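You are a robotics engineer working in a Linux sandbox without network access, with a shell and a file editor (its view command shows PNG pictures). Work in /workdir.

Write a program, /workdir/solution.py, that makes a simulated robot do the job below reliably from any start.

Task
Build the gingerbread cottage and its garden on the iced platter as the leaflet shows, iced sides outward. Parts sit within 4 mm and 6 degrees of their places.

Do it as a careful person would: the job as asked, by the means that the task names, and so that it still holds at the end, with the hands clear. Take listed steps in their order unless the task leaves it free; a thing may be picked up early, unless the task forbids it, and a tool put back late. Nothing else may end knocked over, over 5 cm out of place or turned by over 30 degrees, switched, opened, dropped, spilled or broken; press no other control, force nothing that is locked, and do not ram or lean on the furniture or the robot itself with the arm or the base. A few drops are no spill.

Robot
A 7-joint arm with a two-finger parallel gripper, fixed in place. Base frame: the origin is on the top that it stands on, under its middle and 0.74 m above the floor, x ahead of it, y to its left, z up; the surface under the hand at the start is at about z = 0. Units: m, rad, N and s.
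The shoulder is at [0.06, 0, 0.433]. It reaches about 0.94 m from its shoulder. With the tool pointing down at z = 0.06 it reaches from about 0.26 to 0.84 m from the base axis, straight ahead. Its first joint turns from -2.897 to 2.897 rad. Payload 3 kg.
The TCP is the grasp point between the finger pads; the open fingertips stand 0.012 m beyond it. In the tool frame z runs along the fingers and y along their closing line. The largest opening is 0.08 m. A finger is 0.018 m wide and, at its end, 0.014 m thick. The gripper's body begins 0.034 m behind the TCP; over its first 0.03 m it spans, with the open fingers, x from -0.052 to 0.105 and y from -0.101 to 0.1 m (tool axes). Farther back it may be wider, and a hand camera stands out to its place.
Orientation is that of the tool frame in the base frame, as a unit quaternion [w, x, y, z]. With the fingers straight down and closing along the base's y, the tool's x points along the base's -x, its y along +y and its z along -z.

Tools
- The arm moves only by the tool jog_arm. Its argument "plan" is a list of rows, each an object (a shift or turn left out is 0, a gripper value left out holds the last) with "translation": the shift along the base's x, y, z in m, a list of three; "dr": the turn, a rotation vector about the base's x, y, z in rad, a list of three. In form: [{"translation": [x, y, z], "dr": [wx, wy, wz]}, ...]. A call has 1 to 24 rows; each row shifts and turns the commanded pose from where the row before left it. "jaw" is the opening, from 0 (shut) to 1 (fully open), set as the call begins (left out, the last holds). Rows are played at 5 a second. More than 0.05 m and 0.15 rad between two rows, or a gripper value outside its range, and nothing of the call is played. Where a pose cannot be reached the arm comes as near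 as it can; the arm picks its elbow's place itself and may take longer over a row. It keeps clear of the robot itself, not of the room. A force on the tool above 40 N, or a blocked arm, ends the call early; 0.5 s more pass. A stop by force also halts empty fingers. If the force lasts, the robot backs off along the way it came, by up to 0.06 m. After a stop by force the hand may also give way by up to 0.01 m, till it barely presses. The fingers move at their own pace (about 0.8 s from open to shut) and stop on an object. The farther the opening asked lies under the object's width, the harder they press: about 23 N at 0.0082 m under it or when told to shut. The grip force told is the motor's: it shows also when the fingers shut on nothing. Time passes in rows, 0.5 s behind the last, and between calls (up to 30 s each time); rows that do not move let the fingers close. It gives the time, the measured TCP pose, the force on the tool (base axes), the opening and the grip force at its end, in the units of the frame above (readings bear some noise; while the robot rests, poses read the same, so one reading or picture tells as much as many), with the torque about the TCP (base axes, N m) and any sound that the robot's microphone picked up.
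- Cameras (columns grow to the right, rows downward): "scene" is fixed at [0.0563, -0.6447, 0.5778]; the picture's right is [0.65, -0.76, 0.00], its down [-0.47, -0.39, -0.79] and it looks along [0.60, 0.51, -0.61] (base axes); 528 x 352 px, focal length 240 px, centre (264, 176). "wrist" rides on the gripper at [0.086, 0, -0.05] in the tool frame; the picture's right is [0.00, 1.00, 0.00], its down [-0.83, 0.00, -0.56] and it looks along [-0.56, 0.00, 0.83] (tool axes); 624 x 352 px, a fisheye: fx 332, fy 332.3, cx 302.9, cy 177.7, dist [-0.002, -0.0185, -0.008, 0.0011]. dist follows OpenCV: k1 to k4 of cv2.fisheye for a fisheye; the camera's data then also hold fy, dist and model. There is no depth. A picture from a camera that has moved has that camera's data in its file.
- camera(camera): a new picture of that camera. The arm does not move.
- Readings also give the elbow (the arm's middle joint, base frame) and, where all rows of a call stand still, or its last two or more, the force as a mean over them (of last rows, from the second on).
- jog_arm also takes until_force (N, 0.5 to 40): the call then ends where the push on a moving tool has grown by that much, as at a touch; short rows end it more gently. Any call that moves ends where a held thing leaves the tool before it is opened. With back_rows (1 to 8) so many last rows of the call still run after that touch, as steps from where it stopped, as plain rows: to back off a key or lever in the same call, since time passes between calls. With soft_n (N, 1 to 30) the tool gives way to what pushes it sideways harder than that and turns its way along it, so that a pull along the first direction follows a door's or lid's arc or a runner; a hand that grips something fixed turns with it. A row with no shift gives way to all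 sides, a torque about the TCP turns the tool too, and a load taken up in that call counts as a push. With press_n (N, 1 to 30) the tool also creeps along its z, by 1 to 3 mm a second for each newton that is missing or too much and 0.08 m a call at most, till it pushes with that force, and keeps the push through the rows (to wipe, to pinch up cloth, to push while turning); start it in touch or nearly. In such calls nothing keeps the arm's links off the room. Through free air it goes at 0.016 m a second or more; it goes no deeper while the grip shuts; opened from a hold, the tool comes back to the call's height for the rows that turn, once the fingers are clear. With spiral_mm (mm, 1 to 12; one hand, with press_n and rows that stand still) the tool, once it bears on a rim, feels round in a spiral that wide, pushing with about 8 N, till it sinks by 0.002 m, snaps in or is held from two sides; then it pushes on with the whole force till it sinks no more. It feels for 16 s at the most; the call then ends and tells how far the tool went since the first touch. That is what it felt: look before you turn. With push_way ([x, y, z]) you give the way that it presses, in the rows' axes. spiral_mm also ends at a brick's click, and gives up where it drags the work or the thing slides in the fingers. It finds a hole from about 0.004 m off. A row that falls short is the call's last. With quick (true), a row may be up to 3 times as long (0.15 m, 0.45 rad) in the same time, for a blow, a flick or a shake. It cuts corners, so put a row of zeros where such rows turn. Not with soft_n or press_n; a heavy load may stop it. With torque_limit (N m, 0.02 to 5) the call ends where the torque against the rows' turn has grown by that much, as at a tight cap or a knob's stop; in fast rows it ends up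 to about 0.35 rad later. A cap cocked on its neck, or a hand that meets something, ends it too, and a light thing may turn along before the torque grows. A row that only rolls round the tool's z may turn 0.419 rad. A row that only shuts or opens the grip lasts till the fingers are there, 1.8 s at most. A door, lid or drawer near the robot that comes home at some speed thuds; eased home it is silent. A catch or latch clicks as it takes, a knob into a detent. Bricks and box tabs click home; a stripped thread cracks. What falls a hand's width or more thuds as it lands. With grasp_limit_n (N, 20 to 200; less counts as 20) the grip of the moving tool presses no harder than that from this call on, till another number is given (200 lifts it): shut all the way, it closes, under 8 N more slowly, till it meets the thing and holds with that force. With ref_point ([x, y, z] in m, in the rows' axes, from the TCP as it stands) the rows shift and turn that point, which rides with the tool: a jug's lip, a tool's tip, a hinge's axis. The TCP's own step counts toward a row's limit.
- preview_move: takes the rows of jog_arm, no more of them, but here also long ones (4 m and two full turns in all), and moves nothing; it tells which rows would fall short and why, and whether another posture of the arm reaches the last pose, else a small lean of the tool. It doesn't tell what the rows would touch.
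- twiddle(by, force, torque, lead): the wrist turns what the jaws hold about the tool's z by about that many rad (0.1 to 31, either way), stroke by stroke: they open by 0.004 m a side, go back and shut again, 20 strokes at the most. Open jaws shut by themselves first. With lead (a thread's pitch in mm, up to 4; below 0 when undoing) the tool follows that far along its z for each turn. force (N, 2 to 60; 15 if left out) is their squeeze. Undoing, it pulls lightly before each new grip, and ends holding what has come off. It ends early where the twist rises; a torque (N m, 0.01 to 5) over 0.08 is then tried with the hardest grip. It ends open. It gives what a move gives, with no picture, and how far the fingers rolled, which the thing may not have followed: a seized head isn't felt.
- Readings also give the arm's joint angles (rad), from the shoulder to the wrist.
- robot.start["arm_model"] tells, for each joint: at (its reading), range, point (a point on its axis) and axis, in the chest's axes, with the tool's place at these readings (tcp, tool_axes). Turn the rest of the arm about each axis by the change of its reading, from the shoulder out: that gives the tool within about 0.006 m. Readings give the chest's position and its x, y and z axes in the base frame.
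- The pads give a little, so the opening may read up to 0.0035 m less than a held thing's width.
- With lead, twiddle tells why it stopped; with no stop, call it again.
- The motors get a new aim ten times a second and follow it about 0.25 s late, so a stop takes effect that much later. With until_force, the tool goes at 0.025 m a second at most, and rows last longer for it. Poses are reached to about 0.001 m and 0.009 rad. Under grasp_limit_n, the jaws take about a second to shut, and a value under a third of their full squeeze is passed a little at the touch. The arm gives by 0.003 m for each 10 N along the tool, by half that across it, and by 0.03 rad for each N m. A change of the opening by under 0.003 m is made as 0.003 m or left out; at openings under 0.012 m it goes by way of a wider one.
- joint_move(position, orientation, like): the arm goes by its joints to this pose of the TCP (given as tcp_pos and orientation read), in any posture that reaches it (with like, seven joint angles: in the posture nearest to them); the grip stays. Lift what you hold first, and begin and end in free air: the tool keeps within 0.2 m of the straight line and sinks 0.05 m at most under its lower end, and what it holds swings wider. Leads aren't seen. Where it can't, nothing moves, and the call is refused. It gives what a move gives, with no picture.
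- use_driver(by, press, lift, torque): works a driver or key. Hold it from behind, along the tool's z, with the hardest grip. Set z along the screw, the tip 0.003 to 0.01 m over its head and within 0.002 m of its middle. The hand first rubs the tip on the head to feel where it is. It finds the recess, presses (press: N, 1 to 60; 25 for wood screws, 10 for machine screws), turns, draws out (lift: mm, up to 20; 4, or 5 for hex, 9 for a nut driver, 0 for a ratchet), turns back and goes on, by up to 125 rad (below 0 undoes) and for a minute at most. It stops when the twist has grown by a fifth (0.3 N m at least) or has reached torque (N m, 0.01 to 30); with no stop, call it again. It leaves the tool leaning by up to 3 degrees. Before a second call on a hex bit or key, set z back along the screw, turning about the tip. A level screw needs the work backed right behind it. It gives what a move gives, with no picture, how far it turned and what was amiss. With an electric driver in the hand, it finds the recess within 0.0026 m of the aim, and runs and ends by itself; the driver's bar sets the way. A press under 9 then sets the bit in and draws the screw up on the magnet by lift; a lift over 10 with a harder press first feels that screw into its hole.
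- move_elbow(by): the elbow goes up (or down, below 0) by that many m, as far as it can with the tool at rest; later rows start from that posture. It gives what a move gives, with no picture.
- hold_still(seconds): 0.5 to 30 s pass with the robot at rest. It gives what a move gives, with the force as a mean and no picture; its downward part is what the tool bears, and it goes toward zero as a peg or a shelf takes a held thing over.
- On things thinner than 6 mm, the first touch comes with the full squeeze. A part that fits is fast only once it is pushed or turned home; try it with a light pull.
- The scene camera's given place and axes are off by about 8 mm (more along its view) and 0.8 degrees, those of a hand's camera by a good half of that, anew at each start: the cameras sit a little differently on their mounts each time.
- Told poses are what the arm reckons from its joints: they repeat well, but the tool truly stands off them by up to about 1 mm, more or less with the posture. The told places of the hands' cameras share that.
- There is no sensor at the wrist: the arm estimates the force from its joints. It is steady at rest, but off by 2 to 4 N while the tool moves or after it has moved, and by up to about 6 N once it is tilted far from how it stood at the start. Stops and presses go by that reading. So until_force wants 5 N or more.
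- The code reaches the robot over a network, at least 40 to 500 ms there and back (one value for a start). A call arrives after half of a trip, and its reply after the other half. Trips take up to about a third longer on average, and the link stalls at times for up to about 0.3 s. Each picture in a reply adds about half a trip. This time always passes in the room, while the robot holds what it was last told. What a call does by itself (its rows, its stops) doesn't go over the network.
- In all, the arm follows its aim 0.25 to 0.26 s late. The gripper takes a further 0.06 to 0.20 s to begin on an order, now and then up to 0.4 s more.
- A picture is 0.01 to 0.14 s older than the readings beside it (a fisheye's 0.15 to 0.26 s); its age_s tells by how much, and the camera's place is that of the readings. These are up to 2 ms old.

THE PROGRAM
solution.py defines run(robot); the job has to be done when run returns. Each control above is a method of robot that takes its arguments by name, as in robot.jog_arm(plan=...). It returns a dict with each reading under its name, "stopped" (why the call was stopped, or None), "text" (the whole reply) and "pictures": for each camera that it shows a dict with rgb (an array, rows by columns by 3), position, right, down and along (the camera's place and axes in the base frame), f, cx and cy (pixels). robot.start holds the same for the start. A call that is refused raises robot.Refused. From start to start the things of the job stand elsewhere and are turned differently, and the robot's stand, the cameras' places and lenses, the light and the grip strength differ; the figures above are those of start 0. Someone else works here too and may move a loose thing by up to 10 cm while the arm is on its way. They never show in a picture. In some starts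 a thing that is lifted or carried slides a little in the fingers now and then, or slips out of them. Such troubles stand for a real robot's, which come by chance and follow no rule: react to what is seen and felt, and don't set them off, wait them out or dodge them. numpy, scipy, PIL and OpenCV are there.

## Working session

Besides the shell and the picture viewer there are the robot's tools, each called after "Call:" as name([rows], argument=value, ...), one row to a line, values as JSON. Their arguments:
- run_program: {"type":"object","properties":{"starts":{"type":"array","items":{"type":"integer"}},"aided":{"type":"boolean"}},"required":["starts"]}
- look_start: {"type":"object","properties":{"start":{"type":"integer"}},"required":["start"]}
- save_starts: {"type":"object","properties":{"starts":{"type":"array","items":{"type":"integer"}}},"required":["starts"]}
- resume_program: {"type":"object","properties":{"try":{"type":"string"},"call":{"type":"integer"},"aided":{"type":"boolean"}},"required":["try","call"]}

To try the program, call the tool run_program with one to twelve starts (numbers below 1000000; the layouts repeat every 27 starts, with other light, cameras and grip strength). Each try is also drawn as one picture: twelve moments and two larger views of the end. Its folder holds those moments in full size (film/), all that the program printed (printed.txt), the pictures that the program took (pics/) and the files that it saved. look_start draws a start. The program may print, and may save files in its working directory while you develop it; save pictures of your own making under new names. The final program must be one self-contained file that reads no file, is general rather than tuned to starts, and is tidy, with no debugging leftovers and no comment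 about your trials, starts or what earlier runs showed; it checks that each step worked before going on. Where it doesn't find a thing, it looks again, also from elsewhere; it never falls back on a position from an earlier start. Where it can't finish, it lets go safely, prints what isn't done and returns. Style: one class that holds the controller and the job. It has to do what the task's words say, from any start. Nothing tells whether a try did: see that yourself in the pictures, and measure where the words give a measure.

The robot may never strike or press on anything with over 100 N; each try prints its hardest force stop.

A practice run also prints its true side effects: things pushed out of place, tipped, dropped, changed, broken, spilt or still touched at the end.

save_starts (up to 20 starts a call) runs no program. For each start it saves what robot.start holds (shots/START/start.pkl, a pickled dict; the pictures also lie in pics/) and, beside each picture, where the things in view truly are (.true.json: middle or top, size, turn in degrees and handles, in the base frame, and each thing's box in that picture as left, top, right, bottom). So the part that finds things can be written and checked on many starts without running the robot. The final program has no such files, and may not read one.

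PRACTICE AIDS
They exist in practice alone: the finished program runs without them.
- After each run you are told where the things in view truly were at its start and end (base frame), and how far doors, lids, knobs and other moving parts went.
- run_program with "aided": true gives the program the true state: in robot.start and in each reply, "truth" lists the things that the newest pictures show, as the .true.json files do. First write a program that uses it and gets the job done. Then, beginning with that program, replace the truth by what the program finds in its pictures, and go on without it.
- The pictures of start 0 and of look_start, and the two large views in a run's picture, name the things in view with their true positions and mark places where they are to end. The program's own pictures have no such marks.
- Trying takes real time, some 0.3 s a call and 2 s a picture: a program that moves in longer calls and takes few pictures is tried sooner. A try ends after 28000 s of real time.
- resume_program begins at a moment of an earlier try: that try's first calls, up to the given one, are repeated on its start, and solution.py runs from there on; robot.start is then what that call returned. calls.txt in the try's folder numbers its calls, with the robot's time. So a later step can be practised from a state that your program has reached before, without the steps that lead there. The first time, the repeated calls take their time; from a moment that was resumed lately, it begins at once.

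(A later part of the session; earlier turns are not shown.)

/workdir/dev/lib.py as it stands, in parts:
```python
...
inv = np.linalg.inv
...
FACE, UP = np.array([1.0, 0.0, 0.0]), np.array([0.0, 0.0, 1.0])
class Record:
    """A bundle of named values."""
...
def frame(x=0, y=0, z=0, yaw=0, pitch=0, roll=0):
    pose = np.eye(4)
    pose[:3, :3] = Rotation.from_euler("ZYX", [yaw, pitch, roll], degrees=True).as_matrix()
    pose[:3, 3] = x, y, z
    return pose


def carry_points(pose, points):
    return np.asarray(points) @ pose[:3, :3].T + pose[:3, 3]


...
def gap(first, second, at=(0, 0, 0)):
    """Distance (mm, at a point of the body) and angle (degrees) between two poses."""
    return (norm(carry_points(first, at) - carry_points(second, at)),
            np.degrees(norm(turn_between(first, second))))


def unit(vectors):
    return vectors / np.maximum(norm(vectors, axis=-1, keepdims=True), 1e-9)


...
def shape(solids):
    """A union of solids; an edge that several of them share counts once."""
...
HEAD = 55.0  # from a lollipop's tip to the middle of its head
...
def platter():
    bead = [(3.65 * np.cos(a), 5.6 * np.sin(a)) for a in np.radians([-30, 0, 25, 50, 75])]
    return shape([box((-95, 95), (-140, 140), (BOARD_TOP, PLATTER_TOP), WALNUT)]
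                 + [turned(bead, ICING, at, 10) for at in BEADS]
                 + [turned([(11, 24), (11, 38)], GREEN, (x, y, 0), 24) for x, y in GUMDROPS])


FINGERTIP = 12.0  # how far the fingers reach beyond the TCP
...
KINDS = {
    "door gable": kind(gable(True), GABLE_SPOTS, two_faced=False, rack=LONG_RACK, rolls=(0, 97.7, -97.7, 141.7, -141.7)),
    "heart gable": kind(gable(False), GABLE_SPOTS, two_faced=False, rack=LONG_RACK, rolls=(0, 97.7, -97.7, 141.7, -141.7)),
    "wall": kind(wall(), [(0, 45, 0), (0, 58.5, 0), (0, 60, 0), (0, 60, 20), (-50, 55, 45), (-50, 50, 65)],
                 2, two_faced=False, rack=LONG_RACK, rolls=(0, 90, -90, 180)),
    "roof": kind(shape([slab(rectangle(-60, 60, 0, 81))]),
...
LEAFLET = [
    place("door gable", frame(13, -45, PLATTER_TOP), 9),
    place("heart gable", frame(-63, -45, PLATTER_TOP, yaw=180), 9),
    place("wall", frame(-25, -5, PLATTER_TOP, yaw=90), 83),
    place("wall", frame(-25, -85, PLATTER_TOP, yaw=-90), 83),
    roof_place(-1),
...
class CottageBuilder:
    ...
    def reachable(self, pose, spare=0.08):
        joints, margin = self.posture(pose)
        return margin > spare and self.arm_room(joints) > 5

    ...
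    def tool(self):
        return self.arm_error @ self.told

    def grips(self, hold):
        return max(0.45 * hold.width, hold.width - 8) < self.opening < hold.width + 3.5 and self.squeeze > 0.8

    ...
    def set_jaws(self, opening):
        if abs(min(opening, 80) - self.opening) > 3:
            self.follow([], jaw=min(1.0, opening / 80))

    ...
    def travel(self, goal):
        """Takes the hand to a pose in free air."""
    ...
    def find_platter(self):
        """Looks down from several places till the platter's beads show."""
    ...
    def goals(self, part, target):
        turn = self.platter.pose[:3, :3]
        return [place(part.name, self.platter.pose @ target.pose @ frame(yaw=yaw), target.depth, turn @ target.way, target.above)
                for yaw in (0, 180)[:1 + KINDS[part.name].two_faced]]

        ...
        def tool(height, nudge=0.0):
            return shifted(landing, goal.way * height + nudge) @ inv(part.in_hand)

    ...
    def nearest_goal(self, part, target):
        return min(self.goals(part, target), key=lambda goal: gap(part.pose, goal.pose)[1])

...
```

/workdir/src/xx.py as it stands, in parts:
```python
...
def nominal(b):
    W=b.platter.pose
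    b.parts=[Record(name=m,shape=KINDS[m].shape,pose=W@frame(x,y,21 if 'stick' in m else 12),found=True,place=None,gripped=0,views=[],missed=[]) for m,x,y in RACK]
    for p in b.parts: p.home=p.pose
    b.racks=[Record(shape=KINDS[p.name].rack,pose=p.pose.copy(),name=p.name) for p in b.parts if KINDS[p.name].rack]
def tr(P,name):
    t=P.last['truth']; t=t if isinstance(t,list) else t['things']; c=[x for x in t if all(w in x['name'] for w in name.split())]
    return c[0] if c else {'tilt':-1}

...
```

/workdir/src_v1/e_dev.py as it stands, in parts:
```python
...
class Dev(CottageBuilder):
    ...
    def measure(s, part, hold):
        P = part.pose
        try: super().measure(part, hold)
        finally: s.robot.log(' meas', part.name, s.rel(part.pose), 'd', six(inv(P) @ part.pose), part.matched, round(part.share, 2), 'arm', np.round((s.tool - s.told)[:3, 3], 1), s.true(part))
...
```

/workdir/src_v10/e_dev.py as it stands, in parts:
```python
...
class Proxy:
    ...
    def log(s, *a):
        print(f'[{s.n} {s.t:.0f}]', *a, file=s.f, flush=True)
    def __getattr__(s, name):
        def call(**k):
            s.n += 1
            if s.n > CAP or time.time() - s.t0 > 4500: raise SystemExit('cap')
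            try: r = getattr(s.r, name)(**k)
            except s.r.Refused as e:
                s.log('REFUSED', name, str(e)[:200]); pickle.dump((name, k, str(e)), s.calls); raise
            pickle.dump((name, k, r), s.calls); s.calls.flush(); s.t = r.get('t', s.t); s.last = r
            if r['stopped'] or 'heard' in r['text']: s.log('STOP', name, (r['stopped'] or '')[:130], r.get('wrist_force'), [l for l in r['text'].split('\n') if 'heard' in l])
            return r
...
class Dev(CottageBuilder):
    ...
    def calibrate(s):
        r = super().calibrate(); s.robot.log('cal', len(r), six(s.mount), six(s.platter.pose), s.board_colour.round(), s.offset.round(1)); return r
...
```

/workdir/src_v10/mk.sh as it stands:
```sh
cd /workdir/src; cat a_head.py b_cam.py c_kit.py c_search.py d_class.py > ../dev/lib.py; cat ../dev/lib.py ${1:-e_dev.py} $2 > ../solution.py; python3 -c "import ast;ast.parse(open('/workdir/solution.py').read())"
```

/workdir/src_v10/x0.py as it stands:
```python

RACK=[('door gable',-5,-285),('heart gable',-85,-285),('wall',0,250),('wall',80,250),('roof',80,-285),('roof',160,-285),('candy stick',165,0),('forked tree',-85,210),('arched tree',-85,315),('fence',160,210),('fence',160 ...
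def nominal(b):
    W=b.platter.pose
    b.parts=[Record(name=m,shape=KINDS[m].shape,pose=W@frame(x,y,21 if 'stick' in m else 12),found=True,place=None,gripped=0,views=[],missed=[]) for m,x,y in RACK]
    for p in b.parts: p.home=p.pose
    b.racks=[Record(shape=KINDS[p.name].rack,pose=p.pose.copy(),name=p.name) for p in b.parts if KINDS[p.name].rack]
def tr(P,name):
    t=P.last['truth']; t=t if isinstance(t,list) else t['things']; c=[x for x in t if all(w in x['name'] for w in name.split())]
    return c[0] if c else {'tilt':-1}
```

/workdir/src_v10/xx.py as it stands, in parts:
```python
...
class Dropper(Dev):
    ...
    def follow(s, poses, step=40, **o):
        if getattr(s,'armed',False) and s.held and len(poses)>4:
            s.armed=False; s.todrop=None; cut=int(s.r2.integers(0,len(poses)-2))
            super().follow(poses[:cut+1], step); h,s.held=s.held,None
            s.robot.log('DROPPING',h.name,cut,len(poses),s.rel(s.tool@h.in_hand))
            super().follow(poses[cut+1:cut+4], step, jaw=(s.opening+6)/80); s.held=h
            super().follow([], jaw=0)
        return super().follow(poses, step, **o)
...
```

```bash
cd /workdir; cat > src/x14.py <<'E'

def run(robot):
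    np.set_printoptions(suppress=True, linewidth=200); P = Proxy(robot); b = Dev(P)
    b.find_platter(); b.calibrate(); nominal(b); rng=np.random.default_rng(int(abs(b.mount[0,3])*1e4)); t0=time.time()
    fails=0; k=11; W=b.platter.pose; part=b.parts[k]; G=W@LEAFLET[11].pose
    def T(): return tr(P,part.name)['tilt']
    def Y():
        t=tr(P,part.name); return round((t['yaw']-np.degrees(np.arctan2(W[1,0],W[0,0]))+45)%90-45)
    b.move(part,b.goals(part,LEAFLET[11])); o0=P.last['opening']
    goal=b.nearest_goal(part,LEAFLET[11])
    R=next(R for R in (G@h.pose for h in KINDS[part.name].grips[:2]) if b.reachable(R,.2))
    hold=Record(pose=inv(goal.pose)@R)
    def at(xyz,turn=0):
        M=R@frame(yaw=turn); M[:3,3]=carry_points(G,xyz)+FINGERTIP*UP; return M
    def creep(xyz,n=2):
        for _ in range(n):
            b.follow([at(xyz)],1)
            if gap(b.tool,at(xyz))[0]<.3: break
    def head(): return carry_points(inv(G)@part.pose,HEAD*UP)
    def stroke(to,press,lift,side=0):
        h=head(); top=carry_points(inv(G)@part.pose,part.shape.corners)[:,2].max()
        move=(np.r_[to,0]-h*(1,1,0))*(60.5/47.5); start=np.r_[h[:2]-move[:2]/2+[side,0],top]; r=[]
        b.set_jaws(0); b.travel(at(start+22*UP)); b.follow([at(start+3*UP)],4); b.follow([at(start+1.5*UP)],1); f0=np.array(P.last['wrist_force'])
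        b.follow([at(start-press*UP)],.7); r.append(T()); p0=carry_points(inv(G),b.tool[:3,3]); f1=P.last['wrist_force'][2]-f0[2]
        end=np.r_[p0[:2]+move[:2],68-press]
        b.follow([at((start-press*UP+end)/2+.25*(68-top)*UP),at(end)],1.5); creep(end); r.append(T()); e=carry_points(inv(G),b.tool[:3,3])-end-FINGERTIP*UP; f2=P.last['wrist_force'][2]-f0[2]
        b.follow([at(end+(press+1.5)*UP)],lift); r.append(T()); e2=carry_points(inv(G),b.tool[:3,3])-end
        b.follow([at(end+24*UP)],6); r.append(T())
        return r,e.round(1),e2[:2].round(1),round(f1),round(f2)
    b.measure(part,hold); part.views=[]
    while time.time()-t0<700 and fails<3 and P.n<700:
        try:
            h=head()[:2]; y0=Y()
            if abs(y0)>25 or T()>25: break
            if T()<7:
                a=np.radians(rng.choice([0,90,90,180,270,270])+rng.normal(0,15)); stroke(7*np.array([np.cos(a),np.sin(a)]),1.2,1); H=None
            else:
                H=float(rng.choice([0,.8,1.6])); press=float(rng.choice([1,1.8])); lift=float(rng.choice([.3,1]))
                res=stroke(-h*4.5/47.5-unit(h)*H,press,lift)
            b.measure(part,hold); part.views=[]
            if H is not None: P.log('TRIAL',H,press,lift,*res,'| from',h.round(1),y0,'to',head()[:2].round(1),Y(),'OK' if T()<6 else '')
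        except (Stuck,Dropped) as e:
            P.log('TROUBLE',repr(e)); fails+=1
            if b.held or not part.found: break
E
cat src/x0.py src/x14.py > src/xx.py; sh src/mk.sh e_dev.py xx.py
```

```text
(no output)
```

Call:
run_program(starts=[319,308], aided=true)

```text
start 319: the program ran to its end; ended at 596 s after 362 calls; force stops 0; side effects: none; picture: runs/047_start319/film.png
truly, at the start (base frame, m): gingerbread door gable middle [0.465, -0.05, 0.071], turned 90.0 degrees; gingerbread heart gable middle [0.385, -0.05, 0.071], turned 90.0 degrees; gingerbread wall middle [0.47, 0.485, 0.045], turned 90.0 degrees; gingerbread wall middle [0.55, 0.485, 0.045], turned 90.0 degrees; gingerbread roof middle [0.55, -0.05, 0.053], turned 90.0 degrees; gingerbread roof middle [0.63, -0.05, 0.053], turned 90.0 degrees; striped candy stick middle [0.635, 0.235, 0.027], turned 179.0 degrees; forked gingerbread tree middle [0.385, 0.445, 0.056], turned 90.0 degrees; arched gingerbread tree middle [0.385, 0.55, 0.056], turned 90.0 degrees; gingerbread fence middle [0.63, 0.445, 0.031], turned 90.0 degrees; gingerbread fence middle [0.63, 0.55, 0.031], turned 90.0 degrees; yellow flower lollipop middle [0.47, 0.595, 0.046], turned 90.0 degrees; pink flower lollipop middle [0.55, 0.595, 0.046], turned 90.0 degrees; iced platter middle [0.47, 0.235, 0.025], turned 90.0 degrees; green pastry board middle [0.51, 0.235, 0.014], turned 90.0 degrees; gingerbread cottage leaflet middle [0.222, 0.248, 0.133], turned 91.0 degrees
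truly, at the end (base frame, m): gingerbread door gable middle [0.465, -0.05, 0.071], turned 90.0 degrees; gingerbread heart gable middle [0.385, -0.05, 0.071], turned 90.0 degrees; gingerbread wall middle [0.47, 0.485, 0.045], turned 90.0 degrees; gingerbread wall middle [0.55, 0.485, 0.045], turned 90.0 degrees; gingerbread roof middle [0.55, -0.05, 0.053], turned 90.0 degrees; gingerbread roof middle [0.63, -0.05, 0.053], turned 90.0 degrees; striped candy stick middle [0.635, 0.235, 0.027], turned 180.0 degrees; forked gingerbread tree middle [0.385, 0.445, 0.056], turned 90.0 degrees; arched gingerbread tree middle [0.385, 0.55, 0.056], turned 90.0 degrees; gingerbread fence middle [0.63, 0.445, 0.031], turned 90.0 degrees; yellow flower lollipop middle [0.537, 0.309, 0.057], turned 94.0 degrees; green pastry board middle [0.51, 0.235, 0.014], turned 90.0 degrees; iced platter middle [0.47, 0.235, 0.025], turned 90.0 degrees; gingerbread cottage leaflet middle [0.222, 0.248, 0.133], turned 91.0 degrees

start 308: the program ran to its end; ended at 621 s after 379 calls; force stops 0; side effects: none; picture: runs/047_start308/film.png
truly, at the start (base frame, m): gingerbread door gable middle [0.515, -0.1, 0.071], turned 90.0 degrees; gingerbread heart gable middle [0.435, -0.1, 0.071], turned 90.0 degrees; gingerbread wall middle [0.52, 0.435, 0.045], turned 90.0 degrees; gingerbread wall middle [0.6, 0.435, 0.045], turned 90.0 degrees; gingerbread roof middle [0.6, -0.1, 0.053], turned 90.0 degrees; gingerbread roof middle [0.68, -0.1, 0.053], turned 90.0 degrees; striped candy stick middle [0.685, 0.185, 0.027], turned 179.0 degrees; forked gingerbread tree middle [0.435, 0.395, 0.056], turned 90.0 degrees; arched gingerbread tree middle [0.435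, 0.5, 0.056], turned 90.0 degrees; gingerbread fence middle [0.68, 0.395, 0.031], turned 90.0 degrees; gingerbread fence middle [0.68, 0.5, 0.031], turned 90.0 degrees; yellow flower lollipop middle [0.52, 0.545, 0.046], turned 90.0 degrees; pink flower lollipop middle [0.6, 0.545, 0.046], turned 90.0 degrees; iced platter middle [0.52, 0.185, 0.025], turned 90.0 degrees; green pastry board middle [0.56, 0.185, 0.014], turned 90.0 degrees; gingerbread cottage leaflet middle [0.244, 0.232, 0.133], turned 92.0 degrees
truly, at the end (base frame, m): gingerbread door gable middle [0.515, -0.1, 0.071], turned 90.0 degrees; gingerbread heart gable middle [0.435, -0.1, 0.071], turned 90.0 degrees; gingerbread wall middle [0.52, 0.435, 0.045], turned 90.0 degrees; gingerbread wall middle [0.6, 0.435, 0.045], turned 90.0 degrees; gingerbread roof middle [0.6, -0.1, 0.053], turned 90.0 degrees; gingerbread roof middle [0.68, -0.1, 0.053], turned 90.0 degrees; striped candy stick middle [0.685, 0.185, 0.027], turned 180.0 degrees; forked gingerbread tree middle [0.435, 0.395, 0.056], turned 90.0 degrees; arched gingerbread tree middle [0.435, 0.5, 0.056], turned 90.0 degrees; gingerbread fence middle [0.68, 0.395, 0.031], turned 90.0 degrees; yellow flower lollipop middle [0.582, 0.256, 0.058], turned 77.0 degrees; iced platter middle [0.52, 0.185, 0.025], turned 90.0 degrees; green pastry board middle [0.56, 0.185, 0.014], turned 90.0 degrees; gingerbread cottage leaflet middle [0.244, 0.232, 0.133], turned 92.0 degrees
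```

```bash
cd /workdir; for d in runs/047*; do echo == $d; grep -E "TRIAL|TROUBLE|STOP" $d/log.txt | sed -E 's/ TRIAL//; s/ +/ /g; s/\[ /[/g' | cut -c1-150; done
```

```text
== runs/047_start308
[74 127] 0.8 1.0 0.3 [10, 10, 10, 10] [-0.1 -0. -0.3] [-0.2 -0.1] 3 0 | from [0.5 -7.7] -1 to [-0.3 -8.5] -1 
[86 147] 0.8 1.0 0.3 [10, 10, 10, 10] [0.2 0.1 -0.2] [0. -0.1] 2 1 | from [-0.3 -8.5] -1 to [1.9 -8.2] -3 
[99 167] 0.0 1.0 0.3 [10, 3, 12, 12] [-0.4 -0.6 0.1] [-0.5 -0.5] 3 1 | from [1.9 -8.2] -3 to [-9.2 -4.6] -4 
[112 188] 0.0 1.0 0.3 [12, 3, 12, 12] [-0.5 -0.5 0.2] [-0.4 -0. ] 3 2 | from [-9.2 -4.6] -4 to [-9.5 -2.7] -5 
[125 208] 0.8 1.0 1.0 [12, 12, 12, 12] [0.1 -0.4 -0. ] [-0. -0.3] 2 0 | from [-9.5 -2.7] -5 to [-8.8 -5. ] -7 
[138 229] 1.6 1.0 0.3 [12, 2, 0, 0] [0.9 -0.1 -0.1] [0.5 -0. ] 3 2 | from [-8.8 -5. ] -7 to [1. 0.3] -8 OK
[167 276] 0.8 1.8 1.0 [13, 1, 0, 0] [-0.2 -0.8 -0. ] [-0.5 -0.2] 4 0 | from [9.2 5.3] -7 to [-1.1 -0.7] -8 OK
[196 329] 0.8 1.8 0.3 [11, 1, 3, 13] [-0.5 -0.3 -0.1] [-0.8 -0.6] 4 3 | from [-0.7 8.6] -11 to [11. -0.1] -9 
[211 363] 1.6 1.8 0.3 [14, 2, 13, 13] [-0.4 0.3 -0.8] [-0.6 -0.8] 5 3 | from [11. -0.1] -9 to [9.2 -5.5] -11 
[224 383] 1.6 1.8 1.0 [13, 2, 1, 1] [0.2 -0. -0.3] [-0.3 -0.4] 2 2 | from [9.2 -5.5] -11 to [-0.2 0.5] -13 OK
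[254 431] 1.6 1.0 1.0 [12, 2, 1, 0] [0.1 0. 0.1] [-0.5 -0.4] 0 0 | from [9.4 5. ] -5 to [-0.9 -0.5] -6 OK
[286 478] 0.8 1.0 0.3 [10, 8, 13, 13] [0.2 -0.2 -0.2] [0.1 -0. ] -1 0 | from [1.7 8.4] -8 to [9.5 -4.7] -9 
[301 501] 1.6 1.0 1.0 [13, 0, 13, 13] [-0.5 -0.4 0.2] [-0.1 -0. ] 1 0 | from [9.5 -4.7] -9 to [10. -4.3] -13 
[314 520] 0.0 1.0 1.0 [13, 3, 13, 13] [0.2 -0.4 0.1] [0.2 0.6] 2 1 | from [10. -4.3] -13 to [9.8 -4.6] -13 
[327 541] 0.0 1.0 0.3 [13, 2, 14, 14] [-0.2 -0.1 -0.3] [0.7 -0.3] 0 0 | from [9.8 -4.6] -13 to [11. -0.8] -9 
[340 561] 0.8 1.0 1.0 [13, 13, 13, 13] [-0.4 0. -0.1] [-0.4 0. ] 1 0 | from [11. -0.8] -9 to [11. -0.5] -8 
[353 581] 1.6 1.0 1.0 [14, 6, 14, 14] [-0.3 -0.1 0.2] [0.1 -0.6] 1 0 | from [11. -0.5] -8 to [11. -0.7] -9 
[366 601] 1.6 1.0 1.0 [13, 1, 2, 2] [-0.3 0.5 -0. ] [-0.5 0.3] 2 1 | from [11. -0.7] -9 to [-2.5 0.7] -11 OK
== runs/047_start319
[64 119] 0.8 1.0 1.0 [14, 1, 2, 2] [0. -0.2 0.4] [0. -0.2] 1 0 | from [-10.7 4.5] 1 to [2.2 -2.4] 1 OK
[92 168] 1.6 1.8 0.3 [10, 2, 15, 15] [-0.4 -0.1 0.4] [0.3 0.3] 2 4 | from [0.9 -7.5] 2 to [12.4 -1.2] 2 
[105 188] 1.6 1.0 1.0 [16, 4, 16, 16] [-0.2 0.1 0.4] [-0.2 -0.1] 0 1 | from [12.4 -1.2] 2 to [12.2 2.6] 9 
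[118 209] 1.6 1.8 1.0 [16, 3, 16, 16] [-0.3 -0.7 -0.3] [-0.3 -0.4] 5 4 | from [12.2 2.6] 9 to [12.4 1.5] 5 
[131 228] 0.8 1.0 1.0 [16, 4, 16, 16] [0. -0.3 -0.3] [0. -0.4] 3 3 | from [12.4 1.5] 5 to [12.3 0.8] 4 
[144 248] 0.0 1.8 1.0 [16, 4, 15, 15] [-0.4 0. -0.1] [-0.4 -0.2] 5 3 | from [12.3 0.8] 4 to [12. 2.5] 4 
[157 270] 0.8 1.8 0.3 [16, 3, 15, 15] [-0.6 -0.3 -0.7] [-0.3 -0.5] 4 4 | from [12. 2.5] 4 to [10.9 -2.5] 5 
[170 289] 0.8 1.0 1.0 [14, 3, 15, 15] [0.7 -0.1 0.1] [0.1 0.2] 0 0 | from [10.9 -2.5] 5 to [10.7 -3.1] 4 
[183 310] 1.6 1.0 0.3 [14, 0, 16, 16] [-0.2 0.1 0.2] [-0.2 -0.1] 2 0 | from [10.7 -3.1] 4 to [13.4 1.3] 4 
[196 331] 0.0 1.0 0.3 [16, 4, 16, 16] [0.4 0.5 0.4] [0.3 0.5] 3 -1 | from [13.4 1.3] 4 to [12.6 1.4] 4 
[209 352] 0.8 1.8 1.0 [16, 3, 15, 15] [-0.5 -0.1 -0.5] [-0.1 0.6] 5 2 | from [12.6 1.4] 4 to [10.8 5.4] 6 
[222 372] 0.8 1.8 1.0 [16, 3, 15, 15] [-0.6 0.1 -0.8] [-0.3 -0.4] 5 4 | from [10.8 5.4] 6 to [11.2 4.4] 5 
[235 393] 0.8 1.0 0.3 [15, 3, 16, 16] [-0.4 0.3 -0.2] [-0.3 0.1] 2 2 | from [11.2 4.4] 5 to [12.4 1.5] 4 
[248 413] 0.8 1.0 1.0 [16, 6, 16, 16] [-0.6 -0.1 -0.3] [-0.1 -0.3] 2 1 | from [12.4 1.5] 4 to [12.2 1.9] 4 
[260 434] 1.6 1.8 0.3 [15, 4, 15, 15] [0.1 -0. -0.1] [-0.3 -0. ] 4 2 | from [12.2 1.9] 4 to [10.8 -2.9] 4 
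[272 454] 0.8 1.8 1.0 [15, 6, 16, 16] [0.3 0.1 0.1] [-0.4 -0.3] 6 2 | from [10.8 -2.9] 4 to [12.3 1.6] 5 
[284 474] 0.8 1.8 1.0 [15, 3, 15, 15] [-0.1 0.1 0.1] [-0.2 -0.5] 2 3 | from [12.3 1.6] 5 to [11.1 -2.3] 3 
[297 494] 0.0 1.0 0.3 [15, 3, 15, 15] [-0.1 -0.7 0.3] [-0.1 -0.7] 2 2 | from [11.1 -2.3] 3 to [11.7 3.4] 4 
[310 515] 1.6 1.8 1.0 [16, 4, 16, 16] [-0.6 0.5 -0.4] [0.1 -0.4] 6 4 | from [11.7 3.4] 4 to [12.4 0.9] 4 
[323 535] 0.0 1.8 1.0 [16, 3, 12, 16] [-0.3 1.1 -0.5] [0.4 -0.8] 5 1 | from [12.4 0.9] 4 to [12.3 1.4] 4 
[336 555] 0.0 1.8 1.0 [16, 4, 15, 15] [-0.2 0.3 0.2] [-0.6 0.3] 5 2 | from [12.3 1.4] 4 to [11.6 3.6] 4 
[349 576] 0.8 1.0 1.0 [15, 4, 15, 16] [0. -0.1 0.2] [0.3 -1. ] 2 2 | from [11.6 3.6] 4 to [12.4 1.2] 4 
[362 596] 0.0 1.8 1.0 [17, 4, 15, 15] [-0.2 -0.8 -0.2] [-0.9 0.4] 5 3 | from [12.4 1.2] 4 to [11.9 -0. ] 4 
```

```bash
cd /workdir; ls src; wc -l src/*.py; cat src/mk.sh; cat src/x14.py
```

```text
a_head.py
b_cam.py
c_kit.py
c_search.py
d_class.py
e_dev.py
e_run.py
mk.sh
x0.py
x1.py
x10.py
x11.py
x12.py
x13.py
x14.py
x2.py
x3.py
x4.py
x5.py
x6.py
x7.py
x8.py
x9.py
xx.py
   236 src/a_head.py
   184 src/b_cam.py
   127 src/c_kit.py
   155 src/c_search.py
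   804 src/d_class.py
    76 src/e_dev.py
     4 src/e_run.py
    10 src/x0.py
    21 src/x1.py
    49 src/x10.py
    25 src/x11.py
    50 src/x12.py
    22 src/x13.py
    44 src/x14.py
    43 src/x2.py
    54 src/x3.py
    46 src/x4.py
     9 src/x5.py
    40 src/x6.py
    33 src/x7.py
    18 src/x8.py
    34 src/x9.py
    54 src/xx.py
  2138 total
cd /workdir/src; cat a_head.py b_cam.py c_kit.py c_search.py d_class.py > ../dev/lib.py; cat ../dev/lib.py ${1:-e_dev.py} $2 > ../solution.py; python3 -c "import ast;ast.parse(open('/workdir/solution.py').read())"

def run(robot):
    np.set_printoptions(suppress=True, linewidth=200); P = Proxy(robot); b = Dev(P)
    b.find_platter(); b.calibrate(); nominal(b); rng=np.random.default_rng(int(abs(b.mount[0,3])*1e4)); t0=time.time()
    fails=0; k=11; W=b.platter.pose; part=b.parts[k]; G=W@LEAFLET[11].pose
    def T(): return tr(P,part.name)['tilt']
    def Y():
        t=tr(P,part.name); return round((t['yaw']-np.degrees(np.arctan2(W[1,0],W[0,0]))+45)%90-45)
    b.move(part,b.goals(part,LEAFLET[11])); o0=P.last['opening']
    goal=b.nearest_goal(part,LEAFLET[11])
    R=next(R for R in (G@h.pose for h in KINDS[part.name].grips[:2]) if b.reachable(R,.2))
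    hold=Record(pose=inv(goal.pose)@R)
    def at(xyz,turn=0):
        M=R@frame(yaw=turn); M[:3,3]=carry_points(G,xyz)+FINGERTIP*UP; return M
    def creep(xyz,n=2):
        for _ in range(n):
            b.follow([at(xyz)],1)
            if gap(b.tool,at(xyz))[0]<.3: break
    def head(): return carry_points(inv(G)@part.pose,HEAD*UP)
    def stroke(to,press,lift,side=0):
        h=head(); top=carry_points(inv(G)@part.pose,part.shape.corners)[:,2].max()
        move=(np.r_[to,0]-h*(1,1,0))*(60.5/47.5); start=np.r_[h[:2]-move[:2]/2+[side,0],top]; r=[]
        b.set_jaws(0); b.travel(at(start+22*UP)); b.follow([at(start+3*UP)],4); b.follow([at(start+1.5*UP)],1); f0=np.array(P.last['wrist_force'])
        b.follow([at(start-press*UP)],.7); r.append(T()); p0=carry_points(inv(G),b.tool[:3,3]); f1=P.last['wrist_force'][2]-f0[2]
        end=np.r_[p0[:2]+move[:2],68-press]
        b.follow([at((start-press*UP+end)/2+.25*(68-top)*UP),at(end)],1.5); creep(end); r.append(T()); e=carry_points(inv(G),b.tool[:3,3])-end-FINGERTIP*UP; f2=P.last['wrist_force'][2]-f0[2]
        b.follow([at(end+(press+1.5)*UP)],lift); r.append(T()); e2=carry_points(inv(G),b.tool[:3,3])-end
        b.follow([at(end+24*UP)],6); r.append(T())
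        return r,e.round(1),e2[:2].round(1),round(f1),round(f2)
    b.measure(part,hold); part.views=[]
    while time.time()-t0<700 and fails<3 and P.n<700:
        try:
            h=head()[:2]; y0=Y()
            if abs(y0)>25 or T()>25: break
            if T()<7:
                a=np.radians(rng.choice([0,90,90,180,270,270])+rng.normal(0,15)); stroke(7*np.array([np.cos(a),np.sin(a)]),1.2,1); H=None
            else:
                H=float(rng.choice([0,.8,1.6])); press=float(rng.choice([1,1.8])); lift=float(rng.choice([.3,1]))
                res=stroke(-h*4.5/47.5-unit(h)*H,press,lift)
            b.measure(part,hold); part.views=[]
            if H is not None: P.log('TRIAL',H,press,lift,*res,'| from',h.round(1),y0,'to',head()[:2].round(1),Y(),'OK' if T()<6 else '')
        except (Stuck,Dropped) as e:
            P.log('TROUBLE',repr(e)); fails+=1
            if b.held or not part.found: break
```

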